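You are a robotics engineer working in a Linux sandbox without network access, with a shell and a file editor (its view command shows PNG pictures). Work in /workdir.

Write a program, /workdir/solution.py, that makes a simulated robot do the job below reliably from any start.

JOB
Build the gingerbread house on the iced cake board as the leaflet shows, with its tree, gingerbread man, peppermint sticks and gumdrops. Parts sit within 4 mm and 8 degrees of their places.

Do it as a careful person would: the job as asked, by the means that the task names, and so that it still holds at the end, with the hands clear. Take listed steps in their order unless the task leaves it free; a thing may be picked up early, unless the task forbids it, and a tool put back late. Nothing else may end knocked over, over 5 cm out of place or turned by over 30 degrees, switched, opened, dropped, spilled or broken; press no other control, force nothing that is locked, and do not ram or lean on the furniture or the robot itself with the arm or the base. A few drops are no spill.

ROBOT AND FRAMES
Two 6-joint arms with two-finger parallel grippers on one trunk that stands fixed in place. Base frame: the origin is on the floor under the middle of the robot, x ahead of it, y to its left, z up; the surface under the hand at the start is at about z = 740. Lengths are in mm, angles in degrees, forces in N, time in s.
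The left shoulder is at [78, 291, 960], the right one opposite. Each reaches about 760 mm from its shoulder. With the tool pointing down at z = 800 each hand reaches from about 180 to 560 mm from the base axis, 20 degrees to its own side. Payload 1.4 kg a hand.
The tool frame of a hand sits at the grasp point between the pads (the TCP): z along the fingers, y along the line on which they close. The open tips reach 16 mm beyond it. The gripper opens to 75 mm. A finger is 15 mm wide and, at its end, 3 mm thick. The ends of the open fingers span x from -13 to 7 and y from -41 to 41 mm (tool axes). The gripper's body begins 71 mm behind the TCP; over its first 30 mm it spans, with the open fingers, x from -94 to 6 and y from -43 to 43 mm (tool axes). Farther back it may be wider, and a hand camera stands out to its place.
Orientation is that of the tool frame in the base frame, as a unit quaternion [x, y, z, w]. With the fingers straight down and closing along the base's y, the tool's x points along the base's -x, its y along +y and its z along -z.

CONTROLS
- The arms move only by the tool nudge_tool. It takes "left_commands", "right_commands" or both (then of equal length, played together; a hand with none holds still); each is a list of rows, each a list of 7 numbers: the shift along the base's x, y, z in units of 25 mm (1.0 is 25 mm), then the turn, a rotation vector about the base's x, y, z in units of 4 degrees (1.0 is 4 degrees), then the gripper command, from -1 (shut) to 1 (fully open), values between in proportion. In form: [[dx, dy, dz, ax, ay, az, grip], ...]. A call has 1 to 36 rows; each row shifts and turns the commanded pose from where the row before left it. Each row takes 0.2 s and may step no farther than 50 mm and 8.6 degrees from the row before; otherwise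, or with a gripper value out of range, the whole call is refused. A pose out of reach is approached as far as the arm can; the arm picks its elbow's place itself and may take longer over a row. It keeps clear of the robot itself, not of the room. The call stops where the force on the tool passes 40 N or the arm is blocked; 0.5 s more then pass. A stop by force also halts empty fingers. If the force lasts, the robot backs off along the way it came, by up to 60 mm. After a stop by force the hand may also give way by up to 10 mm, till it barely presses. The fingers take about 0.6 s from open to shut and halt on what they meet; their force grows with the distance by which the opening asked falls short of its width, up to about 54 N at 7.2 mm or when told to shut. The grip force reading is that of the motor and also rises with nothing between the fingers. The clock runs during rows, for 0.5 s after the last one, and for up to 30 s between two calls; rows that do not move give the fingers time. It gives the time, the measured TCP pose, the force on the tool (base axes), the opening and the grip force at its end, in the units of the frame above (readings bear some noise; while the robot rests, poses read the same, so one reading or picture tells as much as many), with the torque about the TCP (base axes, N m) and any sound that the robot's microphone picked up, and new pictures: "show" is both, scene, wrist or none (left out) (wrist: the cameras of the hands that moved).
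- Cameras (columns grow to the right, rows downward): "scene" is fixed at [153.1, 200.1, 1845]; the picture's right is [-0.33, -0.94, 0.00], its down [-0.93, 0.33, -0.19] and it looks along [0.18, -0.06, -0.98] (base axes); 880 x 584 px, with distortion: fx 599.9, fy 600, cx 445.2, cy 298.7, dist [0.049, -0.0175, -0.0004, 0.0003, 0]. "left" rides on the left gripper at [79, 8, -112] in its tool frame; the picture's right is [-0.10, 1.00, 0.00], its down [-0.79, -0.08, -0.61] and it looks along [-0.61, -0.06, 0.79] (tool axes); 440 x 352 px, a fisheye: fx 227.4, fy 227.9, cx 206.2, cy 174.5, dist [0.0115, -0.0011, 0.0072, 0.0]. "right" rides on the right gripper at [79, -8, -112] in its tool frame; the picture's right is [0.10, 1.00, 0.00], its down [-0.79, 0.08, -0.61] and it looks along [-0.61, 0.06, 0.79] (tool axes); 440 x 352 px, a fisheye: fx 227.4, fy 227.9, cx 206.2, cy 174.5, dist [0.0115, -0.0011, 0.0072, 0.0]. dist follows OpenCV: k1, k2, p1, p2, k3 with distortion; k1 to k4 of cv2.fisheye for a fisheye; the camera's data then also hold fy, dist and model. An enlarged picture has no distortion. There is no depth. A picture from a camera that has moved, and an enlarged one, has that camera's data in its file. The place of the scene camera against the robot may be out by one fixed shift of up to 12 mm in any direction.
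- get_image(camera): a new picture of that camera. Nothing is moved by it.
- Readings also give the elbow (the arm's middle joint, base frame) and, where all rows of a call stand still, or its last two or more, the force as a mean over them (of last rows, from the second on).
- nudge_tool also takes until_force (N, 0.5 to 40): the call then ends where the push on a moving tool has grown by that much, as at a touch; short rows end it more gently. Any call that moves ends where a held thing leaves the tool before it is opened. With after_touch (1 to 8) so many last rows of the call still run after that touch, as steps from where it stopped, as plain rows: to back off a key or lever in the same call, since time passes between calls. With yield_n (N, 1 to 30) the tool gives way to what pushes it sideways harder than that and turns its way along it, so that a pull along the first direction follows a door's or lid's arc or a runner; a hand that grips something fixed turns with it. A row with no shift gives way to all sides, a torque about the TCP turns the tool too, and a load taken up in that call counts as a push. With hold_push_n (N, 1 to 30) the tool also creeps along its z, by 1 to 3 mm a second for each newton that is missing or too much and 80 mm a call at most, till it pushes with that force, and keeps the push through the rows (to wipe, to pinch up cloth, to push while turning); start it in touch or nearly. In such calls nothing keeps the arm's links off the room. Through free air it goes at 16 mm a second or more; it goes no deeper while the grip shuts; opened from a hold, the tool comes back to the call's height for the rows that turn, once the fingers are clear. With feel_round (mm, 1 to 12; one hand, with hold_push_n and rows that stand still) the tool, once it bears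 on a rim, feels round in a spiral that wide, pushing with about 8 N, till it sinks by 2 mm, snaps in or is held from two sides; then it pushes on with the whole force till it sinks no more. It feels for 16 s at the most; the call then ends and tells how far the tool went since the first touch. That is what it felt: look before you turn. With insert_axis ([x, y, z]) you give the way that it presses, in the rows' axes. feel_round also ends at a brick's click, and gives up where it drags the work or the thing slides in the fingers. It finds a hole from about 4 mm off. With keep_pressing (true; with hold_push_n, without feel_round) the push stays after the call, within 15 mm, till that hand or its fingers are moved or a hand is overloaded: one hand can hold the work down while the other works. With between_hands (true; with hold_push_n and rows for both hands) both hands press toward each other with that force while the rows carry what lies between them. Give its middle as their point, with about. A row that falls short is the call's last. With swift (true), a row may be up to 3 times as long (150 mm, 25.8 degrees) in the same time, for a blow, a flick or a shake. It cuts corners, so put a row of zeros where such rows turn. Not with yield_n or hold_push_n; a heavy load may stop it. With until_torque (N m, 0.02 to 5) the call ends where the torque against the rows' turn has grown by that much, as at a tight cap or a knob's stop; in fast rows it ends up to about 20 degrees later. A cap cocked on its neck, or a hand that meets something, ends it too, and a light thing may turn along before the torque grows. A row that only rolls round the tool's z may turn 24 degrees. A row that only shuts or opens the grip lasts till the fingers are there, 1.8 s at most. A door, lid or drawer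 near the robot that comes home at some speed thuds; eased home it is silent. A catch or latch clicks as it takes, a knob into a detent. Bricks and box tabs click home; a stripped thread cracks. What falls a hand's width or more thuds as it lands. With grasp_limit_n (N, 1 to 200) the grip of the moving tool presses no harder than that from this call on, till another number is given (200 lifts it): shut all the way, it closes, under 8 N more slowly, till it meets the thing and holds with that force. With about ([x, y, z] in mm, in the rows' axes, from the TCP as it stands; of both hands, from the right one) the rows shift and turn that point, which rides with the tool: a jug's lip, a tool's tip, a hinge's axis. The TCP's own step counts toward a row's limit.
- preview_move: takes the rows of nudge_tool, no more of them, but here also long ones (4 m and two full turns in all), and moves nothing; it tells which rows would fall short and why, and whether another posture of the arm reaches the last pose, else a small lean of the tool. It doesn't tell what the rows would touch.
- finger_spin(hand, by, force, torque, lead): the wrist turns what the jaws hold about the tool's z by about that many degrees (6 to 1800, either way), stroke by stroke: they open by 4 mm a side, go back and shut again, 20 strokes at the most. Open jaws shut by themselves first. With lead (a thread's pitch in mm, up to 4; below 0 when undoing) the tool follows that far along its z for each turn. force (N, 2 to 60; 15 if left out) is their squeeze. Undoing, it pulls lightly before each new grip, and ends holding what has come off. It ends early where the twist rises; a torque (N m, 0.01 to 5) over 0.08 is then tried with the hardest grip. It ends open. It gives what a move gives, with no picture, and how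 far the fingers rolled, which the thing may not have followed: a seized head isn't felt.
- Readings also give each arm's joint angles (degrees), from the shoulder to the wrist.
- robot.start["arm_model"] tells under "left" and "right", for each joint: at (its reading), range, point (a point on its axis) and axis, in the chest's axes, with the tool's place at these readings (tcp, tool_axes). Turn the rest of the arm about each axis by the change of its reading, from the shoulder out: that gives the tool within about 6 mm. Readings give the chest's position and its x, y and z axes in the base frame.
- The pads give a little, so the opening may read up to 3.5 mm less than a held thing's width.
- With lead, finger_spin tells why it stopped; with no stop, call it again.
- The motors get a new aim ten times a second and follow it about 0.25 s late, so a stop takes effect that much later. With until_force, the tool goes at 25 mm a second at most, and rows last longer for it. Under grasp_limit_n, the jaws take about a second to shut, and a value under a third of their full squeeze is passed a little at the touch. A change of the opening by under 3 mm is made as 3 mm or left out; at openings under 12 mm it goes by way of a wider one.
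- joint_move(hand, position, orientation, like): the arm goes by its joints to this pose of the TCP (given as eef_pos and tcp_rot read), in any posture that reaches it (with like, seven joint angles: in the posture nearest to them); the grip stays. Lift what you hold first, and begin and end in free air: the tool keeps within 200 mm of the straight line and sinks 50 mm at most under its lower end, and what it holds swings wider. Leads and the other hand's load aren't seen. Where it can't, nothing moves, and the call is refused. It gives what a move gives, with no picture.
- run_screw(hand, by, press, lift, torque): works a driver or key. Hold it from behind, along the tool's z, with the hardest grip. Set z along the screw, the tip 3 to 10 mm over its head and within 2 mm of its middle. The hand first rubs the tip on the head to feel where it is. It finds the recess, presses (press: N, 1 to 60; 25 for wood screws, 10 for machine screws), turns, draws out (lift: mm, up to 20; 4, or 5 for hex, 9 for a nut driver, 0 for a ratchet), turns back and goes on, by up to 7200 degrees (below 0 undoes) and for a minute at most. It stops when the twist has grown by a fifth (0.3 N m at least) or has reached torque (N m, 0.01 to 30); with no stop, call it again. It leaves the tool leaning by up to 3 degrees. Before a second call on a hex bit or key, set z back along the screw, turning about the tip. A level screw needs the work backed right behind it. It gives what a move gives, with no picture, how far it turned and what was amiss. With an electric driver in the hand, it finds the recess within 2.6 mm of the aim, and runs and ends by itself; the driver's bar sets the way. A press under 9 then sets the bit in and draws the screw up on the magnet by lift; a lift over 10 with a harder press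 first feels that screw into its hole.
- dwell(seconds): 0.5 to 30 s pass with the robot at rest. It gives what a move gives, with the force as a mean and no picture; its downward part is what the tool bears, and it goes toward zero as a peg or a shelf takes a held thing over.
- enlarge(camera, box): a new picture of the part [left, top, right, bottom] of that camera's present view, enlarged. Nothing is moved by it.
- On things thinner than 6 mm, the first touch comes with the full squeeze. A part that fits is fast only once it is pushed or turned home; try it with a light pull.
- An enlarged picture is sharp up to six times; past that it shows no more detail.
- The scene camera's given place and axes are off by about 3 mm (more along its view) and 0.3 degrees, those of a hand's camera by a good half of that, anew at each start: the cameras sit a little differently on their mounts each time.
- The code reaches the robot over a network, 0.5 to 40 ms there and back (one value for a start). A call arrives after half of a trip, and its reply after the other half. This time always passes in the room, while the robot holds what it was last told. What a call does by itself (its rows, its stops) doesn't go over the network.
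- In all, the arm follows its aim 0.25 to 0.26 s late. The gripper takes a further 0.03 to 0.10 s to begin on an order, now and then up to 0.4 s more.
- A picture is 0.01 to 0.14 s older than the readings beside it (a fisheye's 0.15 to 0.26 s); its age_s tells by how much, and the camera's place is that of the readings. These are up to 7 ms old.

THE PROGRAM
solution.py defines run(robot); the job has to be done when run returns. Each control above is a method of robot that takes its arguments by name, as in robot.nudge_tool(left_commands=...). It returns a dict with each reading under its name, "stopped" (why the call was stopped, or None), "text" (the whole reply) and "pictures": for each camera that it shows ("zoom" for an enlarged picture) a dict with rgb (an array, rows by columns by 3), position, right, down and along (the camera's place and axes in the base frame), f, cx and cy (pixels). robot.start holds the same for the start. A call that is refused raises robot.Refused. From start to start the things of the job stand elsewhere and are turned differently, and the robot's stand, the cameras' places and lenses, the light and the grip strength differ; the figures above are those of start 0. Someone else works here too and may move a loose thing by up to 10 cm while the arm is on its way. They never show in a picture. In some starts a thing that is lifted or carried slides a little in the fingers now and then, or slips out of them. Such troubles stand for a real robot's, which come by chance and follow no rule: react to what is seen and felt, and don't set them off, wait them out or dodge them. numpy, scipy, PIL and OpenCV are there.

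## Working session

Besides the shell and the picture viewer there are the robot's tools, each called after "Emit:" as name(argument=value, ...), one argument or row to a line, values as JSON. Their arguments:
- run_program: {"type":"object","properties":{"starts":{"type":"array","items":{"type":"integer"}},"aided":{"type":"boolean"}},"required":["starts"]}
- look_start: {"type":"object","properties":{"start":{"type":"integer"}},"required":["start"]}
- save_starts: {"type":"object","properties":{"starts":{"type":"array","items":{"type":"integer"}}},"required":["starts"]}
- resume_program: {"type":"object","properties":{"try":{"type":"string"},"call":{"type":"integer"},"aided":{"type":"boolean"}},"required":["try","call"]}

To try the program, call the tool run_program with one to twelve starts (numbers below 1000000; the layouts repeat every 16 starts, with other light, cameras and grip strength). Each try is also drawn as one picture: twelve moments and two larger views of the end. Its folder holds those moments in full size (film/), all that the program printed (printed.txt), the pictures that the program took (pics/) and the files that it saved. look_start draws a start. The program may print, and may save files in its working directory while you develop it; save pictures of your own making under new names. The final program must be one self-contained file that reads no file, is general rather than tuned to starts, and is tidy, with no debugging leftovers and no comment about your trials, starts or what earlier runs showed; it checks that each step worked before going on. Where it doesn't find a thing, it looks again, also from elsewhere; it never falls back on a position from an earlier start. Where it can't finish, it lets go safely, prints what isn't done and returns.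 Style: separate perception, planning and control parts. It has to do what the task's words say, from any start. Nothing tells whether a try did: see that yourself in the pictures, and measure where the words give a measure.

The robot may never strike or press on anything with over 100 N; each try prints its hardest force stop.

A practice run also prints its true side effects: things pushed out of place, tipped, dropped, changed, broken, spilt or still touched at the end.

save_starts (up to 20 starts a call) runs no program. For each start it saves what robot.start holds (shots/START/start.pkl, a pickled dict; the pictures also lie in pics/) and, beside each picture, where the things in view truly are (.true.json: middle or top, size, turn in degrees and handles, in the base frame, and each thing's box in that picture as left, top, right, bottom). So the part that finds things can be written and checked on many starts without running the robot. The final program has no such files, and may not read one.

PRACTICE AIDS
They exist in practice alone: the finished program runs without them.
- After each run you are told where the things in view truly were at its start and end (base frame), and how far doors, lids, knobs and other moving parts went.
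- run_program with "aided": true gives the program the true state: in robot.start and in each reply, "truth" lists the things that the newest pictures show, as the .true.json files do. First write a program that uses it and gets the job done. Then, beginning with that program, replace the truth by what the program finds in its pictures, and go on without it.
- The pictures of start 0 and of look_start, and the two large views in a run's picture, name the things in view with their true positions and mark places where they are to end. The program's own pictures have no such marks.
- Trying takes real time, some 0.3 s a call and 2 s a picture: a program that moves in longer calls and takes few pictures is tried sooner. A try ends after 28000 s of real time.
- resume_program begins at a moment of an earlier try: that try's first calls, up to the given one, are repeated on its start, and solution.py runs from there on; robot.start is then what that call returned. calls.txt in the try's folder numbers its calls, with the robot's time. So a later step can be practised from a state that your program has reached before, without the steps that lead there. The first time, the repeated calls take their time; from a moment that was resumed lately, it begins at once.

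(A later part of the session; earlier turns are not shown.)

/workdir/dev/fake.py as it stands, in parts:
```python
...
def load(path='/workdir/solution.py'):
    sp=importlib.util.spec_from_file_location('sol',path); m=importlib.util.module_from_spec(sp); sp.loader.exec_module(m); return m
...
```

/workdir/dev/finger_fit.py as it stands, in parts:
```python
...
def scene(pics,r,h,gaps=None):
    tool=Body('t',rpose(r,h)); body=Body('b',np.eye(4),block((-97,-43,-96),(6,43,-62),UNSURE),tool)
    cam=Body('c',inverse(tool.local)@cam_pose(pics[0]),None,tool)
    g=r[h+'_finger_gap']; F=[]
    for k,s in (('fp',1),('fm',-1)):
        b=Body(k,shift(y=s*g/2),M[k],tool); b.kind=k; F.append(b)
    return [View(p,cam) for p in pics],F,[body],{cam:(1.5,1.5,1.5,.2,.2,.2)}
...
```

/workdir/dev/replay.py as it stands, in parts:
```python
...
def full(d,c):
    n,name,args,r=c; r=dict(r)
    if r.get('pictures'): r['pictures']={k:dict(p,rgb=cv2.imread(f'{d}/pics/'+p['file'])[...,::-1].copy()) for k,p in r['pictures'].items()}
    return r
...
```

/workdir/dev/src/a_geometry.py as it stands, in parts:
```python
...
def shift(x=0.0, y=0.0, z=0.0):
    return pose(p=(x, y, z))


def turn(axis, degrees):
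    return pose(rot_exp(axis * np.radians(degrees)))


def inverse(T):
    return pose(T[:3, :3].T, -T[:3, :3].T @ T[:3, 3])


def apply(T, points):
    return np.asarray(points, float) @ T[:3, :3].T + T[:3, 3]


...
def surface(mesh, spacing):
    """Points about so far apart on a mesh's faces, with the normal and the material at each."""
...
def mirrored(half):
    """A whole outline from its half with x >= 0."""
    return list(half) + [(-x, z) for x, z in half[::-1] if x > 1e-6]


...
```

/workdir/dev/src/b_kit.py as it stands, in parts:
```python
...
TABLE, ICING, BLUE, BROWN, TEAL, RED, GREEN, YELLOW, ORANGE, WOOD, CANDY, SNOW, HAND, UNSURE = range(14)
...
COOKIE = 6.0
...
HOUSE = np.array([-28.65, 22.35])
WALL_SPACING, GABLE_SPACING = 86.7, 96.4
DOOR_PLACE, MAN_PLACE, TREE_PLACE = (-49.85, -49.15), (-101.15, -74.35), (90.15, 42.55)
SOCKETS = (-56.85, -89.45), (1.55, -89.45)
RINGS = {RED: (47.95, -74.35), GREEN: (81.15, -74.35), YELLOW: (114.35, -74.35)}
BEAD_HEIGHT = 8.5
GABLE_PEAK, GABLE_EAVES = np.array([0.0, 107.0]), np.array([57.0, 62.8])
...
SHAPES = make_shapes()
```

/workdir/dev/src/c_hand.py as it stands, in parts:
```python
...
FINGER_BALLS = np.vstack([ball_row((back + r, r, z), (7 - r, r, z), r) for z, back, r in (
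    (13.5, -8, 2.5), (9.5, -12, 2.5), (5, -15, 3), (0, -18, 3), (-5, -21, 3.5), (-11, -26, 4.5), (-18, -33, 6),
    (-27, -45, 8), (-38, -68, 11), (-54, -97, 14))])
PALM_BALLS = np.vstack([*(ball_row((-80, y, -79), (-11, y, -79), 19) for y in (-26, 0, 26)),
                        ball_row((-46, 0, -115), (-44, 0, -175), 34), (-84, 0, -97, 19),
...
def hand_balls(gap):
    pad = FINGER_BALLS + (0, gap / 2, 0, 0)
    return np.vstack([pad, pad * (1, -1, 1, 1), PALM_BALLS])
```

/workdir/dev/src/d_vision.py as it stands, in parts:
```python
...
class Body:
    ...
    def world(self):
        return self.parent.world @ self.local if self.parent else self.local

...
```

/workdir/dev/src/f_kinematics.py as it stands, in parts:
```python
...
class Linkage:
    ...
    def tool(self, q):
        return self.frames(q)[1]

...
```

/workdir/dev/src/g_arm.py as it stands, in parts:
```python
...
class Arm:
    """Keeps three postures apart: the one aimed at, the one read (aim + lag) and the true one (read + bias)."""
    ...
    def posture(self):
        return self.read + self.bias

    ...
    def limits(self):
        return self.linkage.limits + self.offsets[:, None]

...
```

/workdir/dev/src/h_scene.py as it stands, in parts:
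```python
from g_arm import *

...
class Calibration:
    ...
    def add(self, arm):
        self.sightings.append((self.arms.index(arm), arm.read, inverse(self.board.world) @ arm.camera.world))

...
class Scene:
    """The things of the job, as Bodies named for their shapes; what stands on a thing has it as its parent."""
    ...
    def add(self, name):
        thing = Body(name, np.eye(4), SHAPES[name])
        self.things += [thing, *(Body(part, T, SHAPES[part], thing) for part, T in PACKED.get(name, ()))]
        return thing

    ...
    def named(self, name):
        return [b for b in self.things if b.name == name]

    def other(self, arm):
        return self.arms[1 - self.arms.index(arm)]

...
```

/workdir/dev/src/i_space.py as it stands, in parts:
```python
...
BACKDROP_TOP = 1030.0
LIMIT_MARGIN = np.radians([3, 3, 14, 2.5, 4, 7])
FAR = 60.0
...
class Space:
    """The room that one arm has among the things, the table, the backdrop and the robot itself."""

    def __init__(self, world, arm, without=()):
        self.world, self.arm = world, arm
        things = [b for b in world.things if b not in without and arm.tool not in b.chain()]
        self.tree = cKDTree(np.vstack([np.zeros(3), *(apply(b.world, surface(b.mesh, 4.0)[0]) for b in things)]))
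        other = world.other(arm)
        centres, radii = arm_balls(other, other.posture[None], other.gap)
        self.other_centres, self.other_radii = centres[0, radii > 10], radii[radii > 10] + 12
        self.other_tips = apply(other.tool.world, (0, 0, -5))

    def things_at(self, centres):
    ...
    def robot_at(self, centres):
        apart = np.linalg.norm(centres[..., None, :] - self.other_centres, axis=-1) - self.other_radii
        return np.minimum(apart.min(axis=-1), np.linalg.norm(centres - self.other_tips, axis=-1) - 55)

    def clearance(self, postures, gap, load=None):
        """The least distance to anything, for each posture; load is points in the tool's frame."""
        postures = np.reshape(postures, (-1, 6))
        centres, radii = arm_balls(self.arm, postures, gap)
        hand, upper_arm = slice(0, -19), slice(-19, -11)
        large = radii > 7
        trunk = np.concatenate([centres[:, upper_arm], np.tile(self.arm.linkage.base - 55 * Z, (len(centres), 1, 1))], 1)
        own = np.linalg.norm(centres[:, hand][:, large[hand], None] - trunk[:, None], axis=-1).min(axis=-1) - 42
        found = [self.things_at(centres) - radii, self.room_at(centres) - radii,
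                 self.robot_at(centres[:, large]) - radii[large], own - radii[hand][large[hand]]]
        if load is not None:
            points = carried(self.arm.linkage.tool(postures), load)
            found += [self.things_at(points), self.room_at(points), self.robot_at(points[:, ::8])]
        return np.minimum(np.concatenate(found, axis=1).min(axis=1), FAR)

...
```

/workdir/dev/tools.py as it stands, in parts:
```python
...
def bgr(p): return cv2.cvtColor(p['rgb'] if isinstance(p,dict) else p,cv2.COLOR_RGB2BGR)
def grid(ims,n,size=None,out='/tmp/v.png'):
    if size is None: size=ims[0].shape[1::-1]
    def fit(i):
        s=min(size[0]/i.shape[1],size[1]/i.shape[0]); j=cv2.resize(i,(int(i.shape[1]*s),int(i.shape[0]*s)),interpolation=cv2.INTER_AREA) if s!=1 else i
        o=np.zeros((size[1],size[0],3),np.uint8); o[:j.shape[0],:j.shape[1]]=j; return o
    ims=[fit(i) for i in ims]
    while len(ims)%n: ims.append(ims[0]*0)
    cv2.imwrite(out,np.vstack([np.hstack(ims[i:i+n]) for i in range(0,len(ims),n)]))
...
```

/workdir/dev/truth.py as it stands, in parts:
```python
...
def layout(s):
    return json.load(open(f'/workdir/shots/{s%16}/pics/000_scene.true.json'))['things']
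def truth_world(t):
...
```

```bash
cd /workdir/dev; cat >> src/b_kit.py <<'E'
COOKIES = ("wall", "window gable", "doorway gable", "door", "man", "lower tree half", "upper tree half")
ROUND = ("stick", "red gumdrop", "green gumdrop", "yellow gumdrop")


class Step:
    """One part to set: its equivalent poses on the board, and how far over them it may first meet something."""

    def __init__(self, name, place, entry):
        self.name, self.entry = name, entry
        self.places = [place @ turn(Z, yaw) for yaw in range(0, 360, 20 if name in ROUND else 180)]


def leaflet():
    house, slope = shift(*HOUSE), np.degrees(np.arctan2(*((GABLE_EAVES - GABLE_PEAK) * (1, -1))[::-1]))
    ridge = house @ shift(z=GABLE_PEAK[1])
    return [*(Step("wall", house @ shift(x=s * WALL_SPACING / 2) @ turn(Z, 90), BEAD_HEIGHT) for s in (-1, 1)),
            Step("door", shift(*DOOR_PLACE) @ turn(Z, 90), BEAD_HEIGHT),
            Step("window gable", house @ shift(y=GABLE_SPACING / 2), 62),
            Step("doorway gable", house @ shift(y=-GABLE_SPACING / 2), 62),
            *(Step("roof", ridge @ turn(Z, yaw) @ turn(Y, slope) @ shift(x=42.55), 10) for yaw in (0, 180)),
            Step("lower tree half", shift(*TREE_PLACE), BEAD_HEIGHT),
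            Step("chimney", ridge @ shift(z=COOKIE / np.cos(np.radians(slope)) - 11.8), 9),
            Step("man", shift(*MAN_PLACE), BEAD_HEIGHT),
            Step("upper tree half", shift(*TREE_PLACE) @ turn(Z, 90), 82),
            *(Step(name + " gumdrop", shift(*RINGS[colour]), 3.5)
              for name, colour in (("yellow", YELLOW), ("green", GREEN), ("red", RED))),
            *(Step("stick", shift(*place), 12.2) for place in SOCKETS)]
E
cat >> src/h_scene.py <<'E'

    def backdrop(self, y):
        """How far ahead the room is known to be free: the leaflet and other gear stand close behind the things."""
        return np.interp(y, *self.far_edge)

    def note_far_edge(self):
        points = np.vstack([apply(b.world, surface(b.mesh, 4.0)[0]) for b in self.things])
        y = np.arange(-700, 701, 20.0)
        beside = np.maximum(np.abs(points[:, 1] - y[:, None]) - 100, 0)
        self.far_edge = y, np.maximum(np.max(points[:, 0] - 0.5 * beside, axis=1) + 35, 500)
E
sed -i 's/LIMIT_MARGIN = np.radians(\[3, 3, 14, 2.5, 4, 7\])/LIMIT_MARGIN = np.radians([3, 3, 26, 2, 4, 7])/' src/i_space.py
cat > src/j_plan.py <<'E'
from i_space import *

# ======================================================================================
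# Planning: which hand takes a part, and how
# ======================================================================================

DOWN = turn(Y, 180)
PAD_DEPTH = 7.0
# Where the middle of the pads may lie on a part: (x, z) in its frame, and the same mirrored.
GRIP_SPOTS = {"wall": [(0, 42), (20, 42)], "window gable": [(0, 84), (24, 70)], "doorway gable": [(0, 82), (24, 68)],
              "door": [(0, 32)], "man": [(0, 34), (0, 44)], "lower tree half": [(0, 31), (12, 43), (11, 63)],
              "upper tree half": [(14, 43), (13, 63)], "roof": [(0, 16)], "chimney": [(0, 39)], "stick": [(0, 48)],
              "red gumdrop": [(0, 11.5)], "green gumdrop": [(0, 11.5)], "yellow gumdrop": [(0, 11.5)]}
LIFT_OUT = 32.0
LEAST_CLEARANCE = 1.5


class Grasp:
    """The tool's pose in a part's frame, with the width between the fingers and how awkward it is."""

    def __init__(self, name, x, z, yaw, tilt):
        self.local = shift(x, 0, z) @ turn(Z, yaw) @ turn(Y, tilt) @ DOWN @ shift(z=-PAD_DEPTH)
        self.width = COOKIE if name in COOKIES else {"stick": 10, "chimney": 36 if yaw % 180 else 30}.get(name, 19.5)
        self.cost = (tilt / 35) ** 2 + (x / 30) ** 2


@lru_cache(maxsize=None)
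def grasps(name):
    yaws = range(0, 360, 180 if name in COOKIES else 90 if name == "chimney" else 15)
    spots = {(side * x, z) for x, z in GRIP_SPOTS[name] for side in (1, -1)}
    found = [Grasp(name, x, z, yaw, tilt) for (x, z), yaw, tilt in product(sorted(spots), yaws, range(-60, 61, 5))]
    points = surface(SHAPES[name], 4.0)[0]
    return [g for g in found if apply(inverse(g.local), points)[:, 2].min() > -54]


def strain(arm, poses):
    """How hard tool poses are on an arm: small well inside its range, infinite outside."""
    postures = arm.linkage.posture(poses)
    low, high = arm.limits.T
    room = np.minimum(postures - low, high - postures) - LIMIT_MARGIN
    with np.errstate(invalid="ignore", over="ignore"):
        return np.where(np.all(room > 0, axis=-1), 2 * np.exp(-room / np.radians([8, 8, 12, 2, 8, 8])).sum(axis=-1), np.inf)


def raised(T, heights, direction=Z):
    """One or many poses, moved by each of the heights; the heights run along a new first axis."""
    return np.array([shift(*(h * direction)) @ T for h in heights])


class Transfer:
    """A way to move one part: the arm, the grasp, the part's lean as it is taken, and its place on the board."""

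    def __init__(self, arm, grasp, lean, place, cost):
        self.arm, self.grasp, self.lean, self.place, self.cost = arm, grasp, lean, place, cost

    def pick_pose(self, part):
        return part.world @ turn(X, self.lean) @ self.grasp.local


def reachable_transfers(arms, part, step, board):
    """All transfers that the arms can reach with the board at that pose, the easiest first."""
    options = grasps(part.name)
    G, own = np.array([g.local for g in options]), np.array([g.cost for g in options])
    leans = (0, -3, 3, -6, 6, -9, 9, -11, 11) if part.name in COOKIES else (0,)
    found = []
    for arm in arms:
        picks = np.array([strain(arm, raised(part.world @ turn(X, lean) @ G, (0, LIFT_OUT))).max(axis=0) + (lean / 6) ** 2
                          for lean in leans])
        for place in step.places:
            T = board @ place
            costs = own + picks.min(axis=0) + strain(arm, raised(T @ G, (0, step.entry + 14), T[:3, 2])).max(axis=0)
            found += [Transfer(arm, options[i], leans[picks[:, i].argmin()], place, costs[i]) for i in np.nonzero(costs < 99)[0]]
    return sorted(found, key=lambda transfer: transfer.cost)


def plan_transfer(scene, part, step):
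    """The transfer that is easiest on the arm and leaves the hand most room; None if there is none."""
    spaces = {arm: Space(scene, arm, without=[part], alone=True) for arm in scene.arms}

    def crowding(arm, poses, gap):
        room = spaces[arm].clearance(arm.linkage.posture(poses), gap).min()
        return 4 * np.exp(-(room - LEAST_CLEARANCE) / 3) if room > LEAST_CLEARANCE else np.inf

    picks, best, tried = {}, None, 0
    for transfer in reachable_transfers(scene.arms, part, step, scene.board.world):
        if best and (transfer.cost > best.cost or tried > 150):
            break
        arm, grasp, T = transfer.arm, transfer.grasp, scene.board.world @ transfer.place
        if (arm, grasp) not in picks:
            picks[arm, grasp] = crowding(arm, raised(transfer.pick_pose(part), (3, 18, LIFT_OUT)), grasp.width + 20)
        if np.isfinite(picks[arm, grasp]):
            transfer.cost += picks[arm, grasp] + crowding(arm, raised(T @ grasp.local, (3, 15, 35), T[:3, 2]), grasp.width + 10)
            tried += 1
            if transfer.cost < (best.cost if best else np.inf):
                best = transfer
    return best
E
cat > /tmp/p1.py <<'E'
s=open('src/i_space.py').read()
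s=s.replace("from g_arm import *","from h_scene import *")
s=s.replace("def __init__(self, world, arm, without=()):","def __init__(self, world, arm, without=(), alone=False):")
s=s.replace("""        self.other_centres, self.other_radii = centres[0, radii > 10], radii[radii > 10] + 12
        self.other_tips = apply(other.tool.world, (0, 0, -5))
""","""        self.others = np.vstack([np.c_[centres[0], radii + 12][radii > 15], (*apply(other.tool.world, (-10, 0, -15)), 58)])
        if alone:
            self.others = np.array([(*other.linkage.base, 60)])
""")
s=s.replace("""        apart = np.linalg.norm(centres[..., None, :] - self.other_centres, axis=-1) - self.other_radii
        return np.minimum(apart.min(axis=-1), np.linalg.norm(centres - self.other_tips, axis=-1) - 55)
""","""        return np.min(np.linalg.norm(centres[..., None, :] - self.others[:, :3], axis=-1) - self.others[:, 3], axis=-1)
""")
s=s.replace("world","scene").replace("b.scene","b.world").replace("tool.scene","tool.world")
open('src/i_space.py','w').write(s)
E
python /tmp/p1.py
cat > plan_test.py <<'E'
from truth import *
from j_plan import *
import time
def truth_scene(s,offsets=None):
    start=pickle.load(open(f'/workdir/shots/{s}/start.pkl','rb'))
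    class R: pass
    r=R(); r.start=start
    S=Scene([Arm(r,h) for h in ('left','right')]); B=truth_world(layout(s))
    for b in B.values(): b.name=b.kind
    S.things=list(B.values()); S.board=B['board']
    y=S.add('yellow gumdrop'); y.local=shift(200,-330,740)
    S.note_far_edge()
    if offsets is not None:
        for a in S.arms: a.offsets=np.radians(offsets)
    return S
if __name__=='__main__':
  for s in map(int,sys.argv[1:]):
    S=truth_scene(s); t0=time.time(); out=[]
    for step in leaflet():
        part=[b for b in S.named(step.name) if b.parent is not S.board][0]
        t=plan_transfer(S,part,step)
        if t:
            g=t.grasp.local; tilt=np.degrees(np.arccos(-g[2,2]))
            out.append(f'{step.name[:6]}:{t.arm.hand[0]}{t.cost:.1f}/t{tilt:.0f}'+(f'/l{t.lean}' if t.lean else ''))
        else: out.append(f'{step.name[:6]}:NONE({len(reachable_transfers(S.arms,part,step,S.board.world))})')
        part.parent=S.board; part.local=step.places[0]
    print(s,f'{time.time()-t0:.0f}s',' '.join(out))
E
./py plan_test.py 0 1 2 3 4 5 6 7 > /tmp/o1 & ./py plan_test.py 8 9 10 11 12 13 14 15 > /tmp/o2; wait; cat /tmp/o1 /tmp/o2
```

```text
8 5s wall:l1.3/t5/l-3 wall:l1.3/t15 door:NONE(24) window:l1.9/t30 doorwa:l0.4/t10 roof:r0.7/t5 roof:l1.3/t25 lower :l1.9/t30 chimne:r2.3/t50 man:l0.8/t25 upper :NONE(25) yellow:r6.3/t15 green :r6.2/t10 red gu:r4.2/t5 stick:r0.6/t20 stick:r0.2/t0
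9 4s wall:l0.5/t5 wall:l0.8/t10 door:l2.3/t5 window:l0.1/t5 doorwa:l0.5/t15 roof:l2.2/t40 roof:r0.3/t0 lower :l0.7/t20 chimne:r0.3/t15 man:l0.9/t20 upper :l5.4/t15 yellow:r6.5/t15 green :r4.1/t0 red gu:r3.9/t0 stick:r1.0/t15 stick:r1.1/t20
10 5s wall:l1.7/t5/l-3 wall:l1.0/t10 door:NONE(10) window:l0.1/t0 doorwa:l0.4/t5 roof:l1.9/t30 roof:r0.3/t0 lower :l0.3/t5 chimne:r2.1/t40 man:l1.0/t15 upper :NONE(46) yellow:NONE(250) green :l4.2/t0 red gu:l4.4/t5 stick:r2.2/t40 stick:l2.1/t45
11 4s wall:l0.8/t15 wall:l0.6/t0 door:NONE(9) window:l0.3/t10 doorwa:l0.9/t25 roof:l1.9/t35 roof:r0.5/t0 lower :l0.2/t5 chimne:r0.4/t10 man:l5.2/t35 upper :l2.7/t0 yellow:NONE(253) green :NONE(121) red gu:NONE(690) stick:r1.9/t25 stick:r2.4/t30
12 3s wall:l0.8/t20 wall:l1.7/t30 door:l4.0/t45 window:l6.8/t35/l3 doorwa:l1.1/t25 roof:r0.6/t0 roof:NONE(9) lower :NONE(5) chimne:r1.4/t35 man:l0.8/t20 upper :NONE(7) yellow:r6.4/t15 green :r3.9/t0 red gu:r4.6/t10 stick:r1.1/t30 stick:r1.3/t35
13 4s wall:l0.3/t5 wall:l0.7/t0 door:l2.4/t0 window:l0.2/t0 doorwa:l0.4/t10 roof:l2.6/t45 roof:r0.3/t0 lower :l0.5/t15 chimne:r0.6/t15 man:l0.8/t25 upper :NONE(62) yellow:r8.6/t15 green :r5.4/t20 red gu:r4.7/t0 stick:r0.7/t10 stick:r0.6/t10
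14 4s wall:l1.1/t10 wall:l1.2/t15 door:l3.9/t45 window:l4.4/t50 doorwa:l0.4/t5 roof:r0.5/t5 roof:l2.1/t40 lower :l3.6/t35 chimne:r2.2/t45 man:l0.4/t10 upper :NONE(28) yellow:r6.1/t15 green :r4.0/t0 red gu:r3.9/t0 stick:r1.4/t35 stick:r0.9/t30Traceback (most recent call last):
  File "/workdir/dev/plan_test.py", line 21, in <module>
    t=plan_transfer(S,part,step)
  File "/workdir/dev/src/j_plan.py", line 92, in plan_transfer
    transfer.cost += picks[arm, grasp] + crowding(arm, raised(T @ grasp.local, (3, 15, 35), T[:3, 2]), grasp.width + 10)
                                         ~~~~~~~~^^^^^^^^^^^^^^^^^^^^^^^^^^^^^^^^^^^^^^^^^^^^^^^^^^^^^^^^^^^^^^^^^^^^^^^
  File "/workdir/dev/src/j_plan.py", line 81, in crowding
    room = spaces[arm].clearance(arm.linkage.posture(poses), gap).min()
           ~~~~~~~~~~~~~~~~~~~~~^^^^^^^^^^^^^^^^^^^^^^^^^^^^^^^^^
  File "/workdir/dev/src/i_space.py", line 66, in clearance
    found = [self.things_at(centres) - radii, self.room_at(centres) - radii,
             ~~~~~~~~~~~~~~^^^^^^^^^
  File "/workdir/dev/src/i_space.py", line 47, in things_at
    return np.minimum(self.tree.query(centres, distance_upper_bound=FAR + 42)[0], centres[..., 2] - TABLE_Z)
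                      ~~~~~~~~~~~~~~~^^^^^^^^^^^^^^^^^^^^^^^^^^^^^^^^^^^^^^^^
  File "scipy/spatial/_ckdtree.pyx", line 794, in scipy.spatial._ckdtree.cKDTree.query
ValueError: 'x' must be finite, check for nan or inf values
Traceback (most recent call last):
  File "/workdir/dev/plan_test.py", line 21, in <module>
    t=plan_transfer(S,part,step)
  File "/workdir/dev/src/j_plan.py", line 92, in plan_transfer
    transfer.cost += picks[arm, grasp] + crowding(arm, raised(T @ grasp.local, (3, 15, 35), T[:3, 2]), grasp.width + 10)
                                         ~~~~~~~~^^^^^^^^^^^^^^^^^^^^^^^^^^^^^^^^^^^^^^^^^^^^^^^^^^^^^^^^^^^^^^^^^^^^^^^
  File "/workdir/dev/src/j_plan.py", line 81, in crowding
    room = spaces[arm].clearance(arm.linkage.posture(poses), gap).min()
           ~~~~~~~~~~~~~~~~~~~~~^^^^^^^^^^^^^^^^^^^^^^^^^^^^^^^^^
  File "/workdir/dev/src/i_space.py", line 66, in clearance
    found = [self.things_at(centres) - radii, self.room_at(centres) - radii,
             ~~~~~~~~~~~~~~^^^^^^^^^
  File "/workdir/dev/src/i_space.py", line 47, in things_at
    return np.minimum(self.tree.query(centres, distance_upper_bound=FAR + 42)[0], centres[..., 2] - TABLE_Z)
                      ~~~~~~~~~~~~~~~^^^^^^^^^^^^^^^^^^^^^^^^^^^^^^^^^^^^^^^^
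  File "scipy/spatial/_ckdtree.pyx", line 794, in scipy.spatial._ckdtree.cKDTree.query
ValueError: 'x' must be finite, check for nan or inf values
```

```bash
cd /workdir/dev; cat > /tmp/p1.py <<'E'
s=open('src/i_space.py').read()
s=s.replace("""        postures = np.reshape(postures, (-1, 6))
""","""        postures = np.reshape(postures, (-1, 6))
        if not np.all(np.isfinite(postures)):
            return np.full(len(postures), -FAR)
""")
s=s.replace("        return np.minimum(np.concatenate(found, axis=1).min(axis=1), FAR)","        self.found = found  # DEV\n        return np.minimum(np.concatenate(found, axis=1).min(axis=1), FAR)")
open('src/i_space.py','w').write(s)
E
python /tmp/p1.py
cat > /tmp/a.py <<'E'
from plan_test import *
np.set_printoptions(suppress=True,precision=0,linewidth=200)
s=int(sys.argv[1]); S=truth_scene(s); HB=hand_balls(0)
def why(sp,poses,gap):
    q=sp.arm.linkage.posture(poses); c=sp.clearance(q,gap)
    if c.min()==-FAR: return 'nan'
    m=[f.min() for f in sp.found]; k=int(np.argmin(m)); i,j=np.unravel_index(sp.found[k].argmin(),sp.found[k].shape)
    return f'{["thing","room","robot","own"][k]} {m[k]:.1f} h{i} ball {HB[j] if k<2 and j<len(HB) else j}'
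for n,step in enumerate(leaflet()):
    part=[b for b in S.named(step.name) if b.parent is not S.board][0]
    if str(n) in sys.argv[2:]:
        print(step.name,part.world[:3,3])
        for t in reachable_transfers(S.arms,part,step,S.board.world)[:8]:
            sp=Space(S,t.arm,[part],True); T=S.board.world@t.place; g=t.grasp.local
            print(t.arm.hand,round(t.cost,1),'lean',t.lean,'at',g[:3,3],'z',g[:3,2]*100,'x',g[:3,0]*100,np.degrees(t.arm.linkage.posture(t.pick_pose(part))),np.degrees(t.arm.linkage.posture(T@g)),'\n     PICK',why(sp,raised(t.pick_pose(part),(3,18,32)),t.grasp.width+20),'PLACE',why(sp,raised(T@g,(3,15,35),T[:3,2]),t.grasp.width+10))
    part.parent=S.board; part.local=step.places[0]
E
./py /tmp/a.py 11 2 12 | cut -c1-220; ./py /tmp/a.py 13 10 | cut -c1-220
```

```text
door [365. 416. 748.]
left 1.0 lean 0 at [ 3. -0. 38.] z [-42.   0. -91.] x [ 91.  -0. -42.] [-15.  23. 125.  24. 114.  70.] [ 41.  60.  59.  43. 107.  40.] 
     PICK thing 17.1 h0 ball [ 4.  2. 14.  2.] PLACE thing -2.7 h0 ball [ -1.  -8. -27.   8.]
left 1.1 lean 0 at [ 2. -0. 39.] z [-34.   0. -94.] x [ 94.  -0. -34.] [-18.  23. 123.  26. 109.  68.] [ 40.  65.  48.  52. 103.  40.] 
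     PICK thing 17.2 h0 ball [ 4.  2. 14.  2.] PLACE thing -1.8 h0 ball [ -1.  -8. -27.   8.]
left 1.1 lean 0 at [ 4. -0. 38.] z [-50.   0. -87.] x [ 87.  -0. -50.] [-13.  22. 127.  22. 119.  72.] [ 42.  56.  67.  34. 110.  40.] 
     PICK thing 17.0 h0 ball [ 4. -2. 14.  2.] PLACE thing -3.7 h0 ball [ -1.  -8. -27.   8.]
left 1.4 lean 0 at [ 4. -0. 38.] z [-57.   0. -82.] x [ 82.  -0. -57.] [-10.  23. 128.  20. 124.  74.] [ 44.  53.  74.  26. 114.  40.] 
     PICK thing 17.0 h0 ball [ 4.  2. 14.  2.] PLACE thing -4.5 h0 ball [ -1.  -8. -27.   8.]
left 1.7 lean 0 at [ 4. -0. 37.] z [-64.   0. -77.] x [ 77.  -0. -64.] [ -7.  23. 129.  19. 129.  76.] [ 45.  51.  81.  18. 118.  39.] 
     PICK thing 17.0 h0 ball [ 4.  2. 14.  2.] PLACE thing -3.7 h0 ball [ -1.  -8. -27.   8.]
left 2.1 lean 0 at [ 5. -0. 37.] z [-71.   0. -71.] x [ 71.  -0. -71.] [ -5.  24. 129.  18. 134.  79.] [ 46.  49.  87.  10. 122.  38.] 
     PICK thing 17.1 h0 ball [ 4. -2. 14.  2.] PLACE thing -3.8 h0 ball [ -8.  -8. -27.   8.]
left 2.5 lean 0 at [ 5. -0. 36.] z [-77.   0. -64.] x [ 64.  -0. -77.] [ -2.  26. 130.  18. 140.  81.] [ 47.  48.  92.   2. 125.  37.] 
     PICK thing 17.3 h0 ball [ 4. -2. 14.  2.] PLACE thing -6.0 h0 ball [ -4. -11. -38.  11.]
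left 3.0 lean 0 at [ 6. -0. 36.] z [-82.   0. -57.] x [ 57.  -0. -82.] [  0.  28. 130.  18. 145.  84.] [ 48.  48.  96.  -6. 129.  35.] 
     PICK thing 10.1 h0 ball [  83.    0. -122.   24.] PLACE thing -8.1 h0 ball [ -4. -11. -38.  11.]
green gumdrop [ 263. -438.  740.]
right 2.4 lean 0 at [-1. -3. 18.] z [ 13.  48. -87.] x [-22. -84. -50.] [-46.  18. 143.  17.  60. -87.] [41. 67. 51. 32. 87. -5.] 
     PICK thing 4.1 h0 ball [ 4.  2. 14.  2.] PLACE thing -22.2 h1 ball [  83.    0. -122.   24.]
right 2.5 lean 0 at [-1. -3. 18.] z [ 13.  48. -87.] x [-22. -84. -50.] [-46.  18. 143.  17.  60. -87.] [43. 68. 50. 34. 98. 14.] 
     PICK thing 4.1 h0 ball [ 4.  2. 14.  2.] PLACE thing -15.4 h0 ball [  83.    0. -122.   24.]
right 2.5 lean 0 at [-1.  3. 18.] z [ 13. -48. -87.] x [-22.  84. -50.] [-23.  18. 144.  15. 120.  84.] [42. 67. 51. 32. 93.  4.] 
     PICK thing 4.1 h0 ball [ 4.  2. 14.  2.] PLACE thing -22.0 h0 ball [  83.    0. -122.   24.]
right 2.5 lean 0 at [-1. -4. 17.] z [ 15.  55. -82.] x [-21. -79. -57.] [-49.  20. 143.  18.  55. -91.] [41. 62. 64. 20. 87. -5.] 
     PICK thing 4.1 h0 ball [ 4.  2. 14.  2.] PLACE thing -21.7 h2 ball [  83.    0. -122.   24.]
right 2.5 lean 0 at [ 0.  4. 18.] z [ -0. -50. -87.] x [  0.  87. -50.] [-23.  21. 139.  26. 119. 102.] [42. 67. 52. 31. 90. -0.] 
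     PICK thing 4.1 h0 ball [ 4.  2. 14.  2.] PLACE thing -22.1 h1 ball [  83.    0. -122.   24.]
right 2.5 lean 0 at [-1. -4. 17.] z [ 15.  55. -82.] x [-21. -79. -57.] [-49.  20. 143.  18.  55. -91.] [43. 63. 62. 21. 99. 14.] 
     PICK thing 4.1 h0 ball [ 4.  2. 14.  2.] PLACE thing -21.1 h0 ball [  83.    0. -122.   24.]
right 2.5 lean 0 at [-1.  3. 18.] z [ 13. -48. -87.] x [-22.  84. -50.] [-23.  18. 144.  15. 120.  84.] [ 40.  68.  49.  34.  82. -15.] 
     PICK thing 4.1 h0 ball [ 4.  2. 14.  2.] PLACE thing -18.6 h2 ball [  83.    0. -122.   24.]
right 2.6 lean 0 at [-1. -4. 17.] z [ 15.  55. -82.] x [-21. -79. -57.] [-49.  20. 143.  18.  55. -91.] [ 39.  64.  58.  26.  74. -24.] 
     PICK thing 4.1 h0 ball [ 4.  2. 14.  2.] PLACE thing -20.3 h2 ball [  83.    0. -122.   24.]
upper tree half [470. 463. 748.]
left 0.9 lean 0 at [-16.   0.  50.] z [ 34.   0. -94.] x [-94.   0. -34.] [-26.  45.  83.  51.  70. -87.] [ 24.  53.  68.  48.  73. -57.] 
     PICK room 11.4 h0 ball [-83.  14. -54.  14.] PLACE thing -3.3 h0 ball [-21.   6. -18.   6.]
left 1.0 lean 0 at [-16.   0.  50.] z [ 26.   0. -97.] x [-97.   0. -26.] [-24.  45.  83.  51.  75. -85.] [ 25.  56.  63.  54.  77. -56.] 
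     PICK room 7.6 h0 ball [-80.  26. -79.  19.] PLACE thing -3.8 h0 ball [-21.   6. -18.   6.]
left 1.0 lean 0 at [-17.   0.  49.] z [ 42.   0. -91.] x [-91.   0. -42.] [-28.  45.  83.  51.  65. -89.] [ 22.  50.  74.  43.  69. -58.] 
     PICK room 13.9 h2 ball [-83.  14. -54.  14.] PLACE thing -3.2 h0 ball [-22.  -4. -11.   4.]
left 1.0 lean 0 at [-15.   0.  70.] z [ 34.   0. -94.] x [-94.   0. -34.] [-26.  43.  81.  54.  70. -87.] [ 24.  51.  66.  52.  73. -57.] 
     PICK room 11.0 h2 ball [-80.  26. -79.  19.] PLACE thing -2.4 h0 ball [-15.  -3.   0.   3.]
left 1.1 lean 0 at [-16.   0.  69.] z [ 42.   0. -91.] x [-91.   0. -42.] [-28.  44.  81.  55.  65. -89.] [ 22.  49.  72.  47.  69. -57.] 
     PICK room 13.5 h0 ball [-83.  14. -54.  14.] PLACE thing -2.6 h0 ball [-12.   3.   5.   3.]
left 1.1 lean 0 at [11.  0. 49.] z [ 42.   0. -91.] x [-91.   0. -42.] [-24.  45.  83.  49.  65. -85.] [ 25.  53.  68.  45.  69. -55.] 
     PICK room 7.2 h1 ball [-80.  26. -79.  19.] PLACE thing -5.3 h0 ball [  1.   6. -18.   6.]
left 1.2 lean 0 at [12.  0. 50.] z [ 34.   0. -94.] x [-94.   0. -34.] [-22.  45.  83.  50.  70. -83.] [ 26.  56.  61.  51.  74. -54.] 
     PICK room 6.8 h0 ball [-80.  26. -79.  19.] PLACE thing -4.0 h0 ball [  1.   6. -18.   6.]
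left 1.2 lean 0 at [10.  0. 69.] z [ 42.   0. -91.] x [-91.   0. -42.] [-24.  43.  82.  53.  65. -85.] [ 25.  52.  66.  48.  69. -55.] 
     PICK room 7.3 h0 ball [-80.  26. -79.  19.] PLACE thing -1.7 h0 ball [  2.  -4. -11.   4.]
```

```bash
cd /workdir/dev; cat > /tmp/p1.py <<'E'
s=open('src/c_hand.py').read()
a=s.index("    (13.5, -8, 2.5)"); b=s.index("PALM_BALLS")
s=s[:a]+"""    (14, -6, 2), (11, -8.5, 2), (7.5, -11.5, 2.2), (4, -14.5, 2.5), (0, -17.5, 2.8), (-5, -21, 3.2), (-11, -25, 3.8),
    (-18, -30, 5), (-27, -37, 7), (-39, -58, 9.5), (-54, -96, 13))])
"""+s[b:]
open('src/c_hand.py','w').write(s)
s=open('src/j_plan.py').read()
s=s.replace('"door": [(0, 32)]','"door": [(0, 34), (0, 40), (5, 37)]').replace('[(14, 43), (13, 63)]','[(14, 43), (18, 41), (13, 64)]').replace("grasp.width + 10)","grasp.width + 8)")
open('src/j_plan.py','w').write(s)
s=open('/tmp/a.py').read()
s=s.replace("for t in reachable_transfers(S.arms,part,step,S.board.world)[:8]:","""SP={a:Space(S,a,[part],True) for a in S.arms}
        def room(t):
            T=S.board.world@t.place
            return min(SP[t.arm].clearance(t.arm.linkage.posture(raised(T@t.grasp.local,(3,15,35),T[:3,2])),t.grasp.width+8).min(),SP[t.arm].clearance(t.arm.linkage.posture(raised(t.pick_pose(part),(3,18,32))),t.grasp.width+20).min())
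        for t in sorted(reachable_transfers(S.arms,part,step,S.board.world),key=room,reverse=True)[:4]:""").replace("width+10","width+8")
open('/tmp/a.py','w').write(s)
E
python /tmp/p1.py; ./py plan_test.py 0 1 2 3 4 5 6 7 > /tmp/o1 & ./py plan_test.py 8 9 10 11 12 13 14 15 > /tmp/o2; wait; cat /tmp/o1 /tmp/o2;  ./py /tmp/a.py 11 12 13| cut -c1-220
```

```text
0 5s wall:l1.4/t25 wall:l0.5/t5 door:l1.2/t15 window:l1.2/t25 doorwa:l0.5/t15 roof:r0.4/t0 roof:NONE(15) lower :l0.2/t5 chimne:r2.1/t45 man:l1.2/t30 upper :l1.9/t0 yellow:r6.0/t25 green :r4.6/t0 red gu:r5.2/t0 stick:r2.2/t40 stick:r0.8/t25
1 8s wall:r1.5/t40 wall:l1.1/t10 door:l1.9/t0 window:l0.6/t15 doorwa:l0.4/t5 roof:r0.5/t5 roof:NONE(40) lower :l0.3/t5 chimne:r2.1/t45 man:l2.1/t25 upper :l0.9/t0 yellow:r6.9/t10 green :r4.6/t0 red gu:r5.1/t0 stick:r1.9/t40 stick:r1.0/t25
2 5s wall:l0.2/t0 wall:l0.5/t10 door:l1.0/t5 window:l0.6/t5/l3 doorwa:l0.6/t15 roof:l2.4/t45 roof:r0.3/t0 lower :l0.8/t20 chimne:r0.8/t25 man:l0.5/t20 upper :l3.4/t40 yellow:r8.6/t35 green :r6.3/t20 red gu:r6.3/t35 stick:r1.4/t35 stick:r0.6/t20
3 5s wall:l0.3/t0 wall:l0.5/t10 door:l1.4/t10 window:l0.2/t5 doorwa:l0.7/t20 roof:l1.7/t35 roof:r0.4/t0 lower :l0.6/t15 chimne:r0.7/t15 man:l0.6/t20 upper :l4.0/t40 yellow:NONE(238) green :r6.3/t20 red gu:r5.8/t10 stick:r1.0/t15 stick:r1.2/t35
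4 6s wall:l6.0/t0/l-11 wall:r1.2/t30 door:l0.6/t5 window:l0.3/t5 doorwa:l0.6/t5 roof:l3.3/t30 roof:r0.5/t5 lower :l0.3/t5 chimne:r0.2/t5 man:l1.2/t15 upper :l1.4/t0 yellow:r7.2/t10 green :r4.5/t5 red gu:r4.4/t0 stick:r0.2/t5 stick:r0.1/t5
5 5s wall:r2.4/t20 wall:r1.2/t30 door:l2.0/t0 window:l0.5/t10 doorwa:l0.4/t5 roof:r0.9/t15 roof:l2.6/t45 lower :l0.9/t15 chimne:r1.3/t35 man:l1.9/t20 upper :l3.5/t40 yellow:r6.3/t30 green :r4.5/t5 red gu:r5.5/t10 stick:r0.2/t0 stick:r0.2/t5
6 4s wall:l1.1/t25 wall:l1.9/t35 door:l1.7/t20 window:NONE(0) doorwa:l2.0/t25 roof:r1.3/t25 roof:NONE(1) lower :NONE(0) chimne:r3.7/t60 man:l0.7/t20 upper :NONE(0) yellow:r6.5/t30 green :r5.3/t0 red gu:r6.5/t35 stick:r1.9/t40 stick:r1.2/t35
7 5s wall:l0.7/t15 wall:l1.3/t30 door:l1.5/t20 window:l4.9/t30 doorwa:l0.8/t20 roof:r0.5/t0 roof:l2.6/t45 lower :NONE(16) chimne:r2.5/t50 man:l0.5/t20 upper :l5.7/t50/l3 yellow:r6.3/t20 green :r8.4/t45 red gu:r6.9/t40 stick:r0.5/t15 stick:r0.3/t15
8 6s wall:l1.3/t5/l-3 wall:l1.1/t15 door:l1.6/t5 window:l1.9/t30 doorwa:l0.4/t10 roof:r0.7/t5 roof:l1.3/t25 lower :l1.9/t30 chimne:r2.3/t50 man:l0.6/t20 upper :l5.7/t35 yellow:r6.3/t30 green :r6.3/t10 red gu:r4.8/t5 stick:r0.5/t20 stick:r0.2/t0
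9 4s wall:l0.5/t5 wall:l0.6/t5 door:l1.0/t0 window:l0.1/t5 doorwa:l0.5/t15 roof:l2.2/t40 roof:r0.3/t0 lower :l0.7/t20 chimne:r0.3/t15 man:l0.7/t20 upper :l3.1/t40 yellow:r6.7/t30 green :r4.6/t0 red gu:r4.4/t0 stick:r0.9/t15 stick:r1.1/t20
10 6s wall:l1.7/t10/l-3 wall:l0.9/t10 door:l1.7/t10 window:l0.1/t0 doorwa:l0.4/t5 roof:l1.9/t30 roof:r0.3/t0 lower :l0.3/t5 chimne:r2.0/t40 man:l0.8/t20 upper :l5.0/t35 yellow:NONE(250) green :l4.5/t0 red gu:l4.9/t5 stick:r1.9/t40 stick:l2.0/t45
11 5s wall:l0.8/t15 wall:l0.4/t0 door:l3.4/t20 window:l0.3/t10 doorwa:l0.9/t25 roof:l2.0/t35 roof:r0.5/t0 lower :l0.2/t5 chimne:r0.4/t10 man:l4.1/t35 upper :l1.5/t0 yellow:NONE(253) green :NONE(121) red gu:NONE(690) stick:r1.9/t25 stick:r2.1/t30
12 4s wall:l0.8/t20 wall:l1.6/t30 door:l1.7/t20 window:l6.5/t35/l3 doorwa:l1.1/t25 roof:r0.6/t0 roof:NONE(9) lower :NONE(5) chimne:r1.4/t35 man:l0.6/t20 upper :NONE(10) yellow:r6.3/t20 green :r4.3/t0 red gu:r4.8/t5 stick:r1.0/t30 stick:r1.2/t35
13 5s wall:l0.3/t5 wall:l0.5/t5 door:l1.0/t0 window:l0.2/t0 doorwa:l0.4/t10 roof:l2.6/t45 roof:r0.3/t0 lower :l0.5/t15 chimne:r0.6/t15 man:l0.6/t20 upper :l3.2/t40 yellow:r7.8/t35 green :r6.1/t15 red gu:r4.7/t0 stick:r0.7/t5 stick:r0.6/t10
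14 5s wall:l1.1/t10 wall:l1.0/t15 door:l1.6/t5 window:l4.2/t50 doorwa:l0.4/t5 roof:r0.5/t5 roof:l2.1/t40 lower :l3.6/t35 chimne:r2.2/t45 man:l0.4/t10 upper :l3.3/t40 yellow:r6.1/t30 green :r4.5/t0 red gu:r4.4/t0 stick:r1.3/t35 stick:r0.8/t30
15 5s wall:l0.4/t15 wall:l0.9/t25 door:l1.8/t5 window:l4.5/t35/l6 doorwa:l0.8/t20 roof:r0.3/t0 roof:NONE(17) lower :NONE(25) chimne:r1.4/t30 man:l0.7/t20 upper :l4.3/t40 yellow:r6.1/t30 green :r4.3/t0 red gu:r4.7/t5 stick:r1.2/t35 stick:r0.7/t25
green gumdrop [ 263. -438.  740.]
right 3.7 lean 0 at [-1. -4. 17.] z [ 17.  62. -77.] x [-20. -74. -64.] [-53.  22. 142.  20.  50. -96.] [ 48.  74.  38.  45. 124.  54.] 
     PICK thing 3.9 h0 ball [ 5.  2. 14.  2.] PLACE thing 0.4 h0 ball [  52.    0. -125.   13.]
right 3.7 lean 0 at [-1. -5. 16.] z [ 18.  68. -71.] x [-18. -68. -71.] [ -56.   25.  141.   23.   46. -101.] [ 50.  71.  47.  37. 129.  54.] 
     PICK thing 4.0 h0 ball [ 5.  2. 14.  2.] PLACE thing -1.4 h0 ball [  39.    0. -125.   13.]
right 2.7 lean 0 at [-1.  3. 18.] z [ 13. -48. -87.] x [-22.  84. -50.] [-23.  18. 144.  15. 120.  84.] [ 44.  70.  46.  37. 103.  24.] 
     PICK thing 3.9 h0 ball [ 5.  2. 14.  2.] PLACE thing -1.9 h0 ball [  83.    0. -122.   24.]
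right 2.9 lean 0 at [-1. -4. 17.] z [ 17.  62. -77.] x [-20. -74. -64.] [-53.  22. 142.  20.  50. -96.] [ 46.  63.  62.  22. 114.  32.] 
     PICK thing 3.9 h0 ball [ 5.  2. 14.  2.] PLACE thing -2.0 h0 ball [  52.    0. -125.   13.]
red gumdrop [ 548. -323.  740.]
right 3.1 lean 0 at [ 1.  5. 16.] z [-20. -74. -64.] x [ 17.  62. -77.] [-11.  43. 113. -19.  61. -28.] [ 29.  75.  39.  52.  41. -72.] 
     PICK thing 4.2 h0 ball [ 5.  2. 14.  2.] PLACE thing -1.2 h0 ball [-32.  13. -54.  13.]
right 1.5 lean 0 at [ 2. -2. 18.] z [-30.  30. -91.] x [ 64. -64. -42.] [  1.  62.  62.  58. 115.  92.] [ 41.  70.  43.  46. 104.  31.] 
     PICK room -1.3 h0 ball [ -6.  13. -54.  13.] PLACE thing -1.8 h0 ball [-11. -26. -79.  19.]
right 1.7 lean 0 at [-2.  2. 18.] z [ 30. -30. -91.] x [-64.  64. -42.] [ -7.  63.  59.  60.  65. -96.] [ 41.  70.  43.  46. 104.  31.] 
     PICK room -1.8 h0 ball [-83. -13. -54.  13.] PLACE thing -1.8 h0 ball [-11. -26. -79.  19.]
right 3.2 lean 0 at [ 1.  5. 16.] z [-18. -68. -71.] x [ 18.  68. -71.] [ -9.  43. 109. -10.  64. -29.] [ 30.  77.  34.  56.  46. -72.] 
     PICK room 2.3 h1 ball [-83. -13. -54.  13.] PLACE thing -2.3 h0 ball [-28.  26. -79.  19.]
```

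```bash
cd /workdir/dev; for s in 0 1 12 15; do ./py /tmp/a.py $s 6 | cut -c1-220; done; ./py /tmp/a.py 3 11 | cut -c1-220;  ./py /tmp/a.py 10 11 | cut -c1-220
```

```text
roof [ 395. -206.  740.]
left 3.5 lean 0 at [-6.  1. 20.] z [ 79. -21. -57.] x [-55.  15. -82.] [ 65.  65.  69.   4. 130.  35.] [34. 56. 52. 52. 86. 17.] 
     PICK thing 1.0 h0 ball [  83.    0. -122.   24.] PLACE room 7.4 h2 ball [-83.  13. -54.  13.]
left 3.0 lean 0 at [-5.  3. 20.] z [ 71. -41. -57.] x [-50.  29. -82.] [ 63.  60.  81. -11. 117.  21.] [31. 54. 57. 47. 73.  6.] 
     PICK thing 1.0 h0 ball [  83.    0. -122.   24.] PLACE room 2.2 h2 ball [-83.  13. -54.  13.]
left 3.2 lean 0 at [-4.  4. 20.] z [ 58. -58. -57.] x [-41.  41. -82.] [ 59.  58.  87. -19. 103.   9.] [28. 56. 55. 48. 60. -6.] 
     PICK thing 1.0 h0 ball [  83.    0. -122.   24.] PLACE room -4.0 h2 ball [-80.  26. -79.  19.]
right 3.9 lean 0 at [-3. -5. 20.] z [ 41.  71. -57.] x [-29. -50. -82.] [ -2.  30. 144. -27.  43. -48.] [21. 49. 73. 34. 50. -7.] 
     PICK thing 1.0 h0 ball [  83.    0. -122.   24.] PLACE room -9.1 h2 ball [-80. -26. -79.  19.]
roof [ 415. -214.  740.]
left 2.9 lean 0 at [-6.  0. 20.] z [ 82.   0. -57.] x [-57.   0. -82.] [ 64.  72.  53.  17. 133.  41.] [ 37.  45.  70.  51. 100.  35.] 
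     PICK thing 1.0 h0 ball [  83.    0. -122.   24.] PLACE room 2.2 h2 ball [-83.  13. -54.  13.]
left 2.6 lean 0 at [-6.  1. 20.] z [ 79. -21. -57.] x [-55.  15. -82.] [ 62.  65.  70.  -3. 121.  25.] [33. 40. 80. 40. 88. 23.] 
     PICK thing 1.0 h0 ball [  83.    0. -122.   24.] PLACE room -3.3 h2 ball [-83.  13. -54.  13.]
left 2.9 lean 0 at [-5.  0. 20.] z [ 77.   0. -64.] x [-64.   0. -77.] [ 63.  75.  45.  27. 129.  43.] [36. 50. 61. 59. 97. 35.] 
     PICK thing 8.7 h0 ball [ 5.  2. 14.  2.] PLACE room -4.8 h2 ball [-83.  13. -54.  13.]
left 2.5 lean 0 at [-5.  3. 20.] z [ 71. -41. -57.] x [-50.  29. -82.] [ 59.  62.  79. -13. 107.  13.] [30. 38. 85. 33. 75. 12.] 
     PICK thing 1.0 h0 ball [  83.    0. -122.   24.] PLACE room -8.6 h2 ball [-83.  13. -54.  13.]
roof [ 521. -241.  740.]
right 3.5 lean 0 at [-4.  4. 20.] z [ 58. -58. -57.] x [-41.  41. -82.] [ 21.  44. 110.  -5. 138.  52.] [ 44.  60.  50.  39. 108. -21.] 
     PICK thing -10.7 h0 ball [  83.    0. -122.   24.] PLACE thing 18.0 h0 ball [ 5.  2. 14.  2.]
right 4.1 lean 0 at [-1.  6. 20.] z [ 21. -79. -57.] x [-15.  55. -82.] [ 22.  62.  70.  58. 144. 102.] [ 50.  64.  51.  32. 135.  -1.] 
     PICK thing -10.9 h0 ball [  83.    0. -122.   24.] PLACE thing 17.0 h0 ball [ 5.  2. 14.  2.]
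left 5.2 lean 0 at [-5.  3. 20.] z [ 75. -43. -50.] x [-43.  25. -87.] [ 54.  86.  31.   5. 110.  12.] [ 32.  47.  69.  51. 119. 100.] 
     PICK thing -12.4 h0 ball [  83.    0. -122.   24.] PLACE thing 19.2 h0 ball [ 5.  2. 14.  2.]
right 4.9 lean 0 at [-0. -6. 20.] z [  0.  87. -50.] x [ -0. -50. -87.] [  -9.   66.   65.   63.   31. -107.] [ 52.  65.  54.  21. 149.   5.] 
     PICK thing -12.4 h0 ball [  83.    0. -122.   24.] PLACE thing 17.3 h0 ball [ 5.  2. 14.  2.]
roof [ 498. -240.  740.]
right 3.3 lean 0 at [-5.  3. 20.] z [ 71. -41. -57.] x [-50.  29. -82.] [ 19.  39. 126. -28. 128.  34.] [ 44.  55.  56.  44.  99. -23.] 
     PICK thing -1.0 h0 ball [  83.    0. -122.   24.] PLACE thing 19.3 h0 ball [ 5.  2. 14.  2.]
left 4.2 lean 0 at [-5.  3. 20.] z [ 71. -41. -57.] x [-50.  29. -82.] [ 55.  84.  32.  12. 110.  15.] [ 33.  38.  84.  41. 112.  94.] 
     PICK thing -1.0 h0 ball [  83.    0. -122.   24.] PLACE thing 19.3 h0 ball [ 5.  2. 14.  2.]
left 3.2 lean 0 at [-3.  5. 20.] z [ 41. -71. -57.] x [-29.  50. -82.] [49. 79. 42.  4. 81. -6.] [ 31.  27. 114.  -3. 108.  67.] 
     PICK thing -10.7 h0 ball [  83.    0. -122.   24.] PLACE thing 17.4 h0 ball [ 5.  2. 14.  2.]
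right 2.9 lean 0 at [-3.  5. 20.] z [ 41. -71. -57.] x [-29.  50. -82.] [ 23.  48.  99.  23. 144.  78.] [ 50.  55.  62.  34. 126.  -2.] 
     PICK thing -10.7 h0 ball [  83.    0. -122.   24.] PLACE thing 17.4 h0 ball [ 5.  2. 14.  2.]
yellow gumdrop [ 200. -330.  740.]
right 4.8 lean 0 at [ 1.  4. 17.] z [-15. -55. -82.] x [-21. -79.  57.] [ 30.  34. 144.  28. 114. -39.] [ 15.  83.  31.  59.  56. 104.] 
     PICK thing 3.9 h0 ball [-83.  13. -54.  13.] PLACE thing 1.4 h0 ball [-4.  2. 14.  2.]
right 3.7 lean 0 at [ 3. -3. 17.] z [-41.  41. -82.] x [-58.  58.  57.] [-28.  42. 125.  46.  80.  14.] [ 15.  83.  31.  59.  56. 104.] 
     PICK thing 3.9 h0 ball [-83.  13. -54.  13.] PLACE thing 1.4 h0 ball [-4.  2. 14.  2.]
right 3.7 lean 0 at [ 4.  1. 17.] z [-55. -15. -82.] x [-79. -21.  57.] [  1.  43. 124.  47.  98. -11.] [ 15.  83.  31.  59.  56. 104.] 
     PICK thing 3.9 h0 ball [-83.  13. -54.  13.] PLACE thing 1.4 h0 ball [-4.  2. 14.  2.]
right 4.1 lean 0 at [ 3.  1. 18.] z [-37. -21. -91.] x [-78. -45.  42.] [  6.  32. 136.  35. 100. -22.] [ 18.  77.  38.  57.  66. 111.] 
     PICK thing 4.5 h0 ball [-4.  2. 14.  2.] PLACE thing 1.3 h0 ball [-4.  2. 14.  2.]
yellow gumdrop [ 200. -330.  740.]
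left 3.0 lean 0 at [ 3.  5. 16.] z [-41. -71. -57.] x [ 29.  50. -82.] [ 69.  76.  46.  15.  51. -35.] [ -6.  44. 106.  12.  37. -68.] 
     PICK thing -3.5 h0 ball [  83.    0. -122.   24.] PLACE thing 1.4 h0 ball [ 5. -2. 14.  2.]
left 3.7 lean 0 at [ 3.  5. 16.] z [-41. -71. -57.] x [ 29.  50. -82.] [ 69.  76.  46.  15.  51. -35.] [  8.  35. 137. -47.  88.  -2.] 
     PICK thing -3.5 h0 ball [  83.    0. -122.   24.] PLACE thing -2.5 h0 ball [  83.    0. -122.   24.]
left 3.7 lean 0 at [ 3.  5. 16.] z [-41. -71. -57.] x [ 29.  50. -82.] [ 69.  76.  46.  15.  51. -35.] [  -6.   57.   79.   54.   36. -102.] 
     PICK thing -3.5 h0 ball [  83.    0. -122.   24.] PLACE thing 1.7 h0 ball [ 5. -2. 14.  2.]
left 2.7 lean 0 at [ 1.  6. 16.] z [-21. -79. -57.] x [ 15.  55. -82.] [ 72.  69.  63.  -2.  63. -21.] [ -6.  46. 100.  23.  36. -77.] 
     PICK room -4.0 h0 ball [-83. -13. -54.  13.] PLACE thing 1.3 h0 ball [ 5.  2. 14.  2.]
```

```bash
cd /workdir/dev; ./py - <<'E'
from tools import *
ims=[]
for s in (1,5,6,7):
    st=pickle.load(open(f'/workdir/shots/{s}/start.pkl','rb')); ims.append(bgr(st['pictures']['scene']))
grid(ims,2,(780,518))
E
```

```text
(no output)
```

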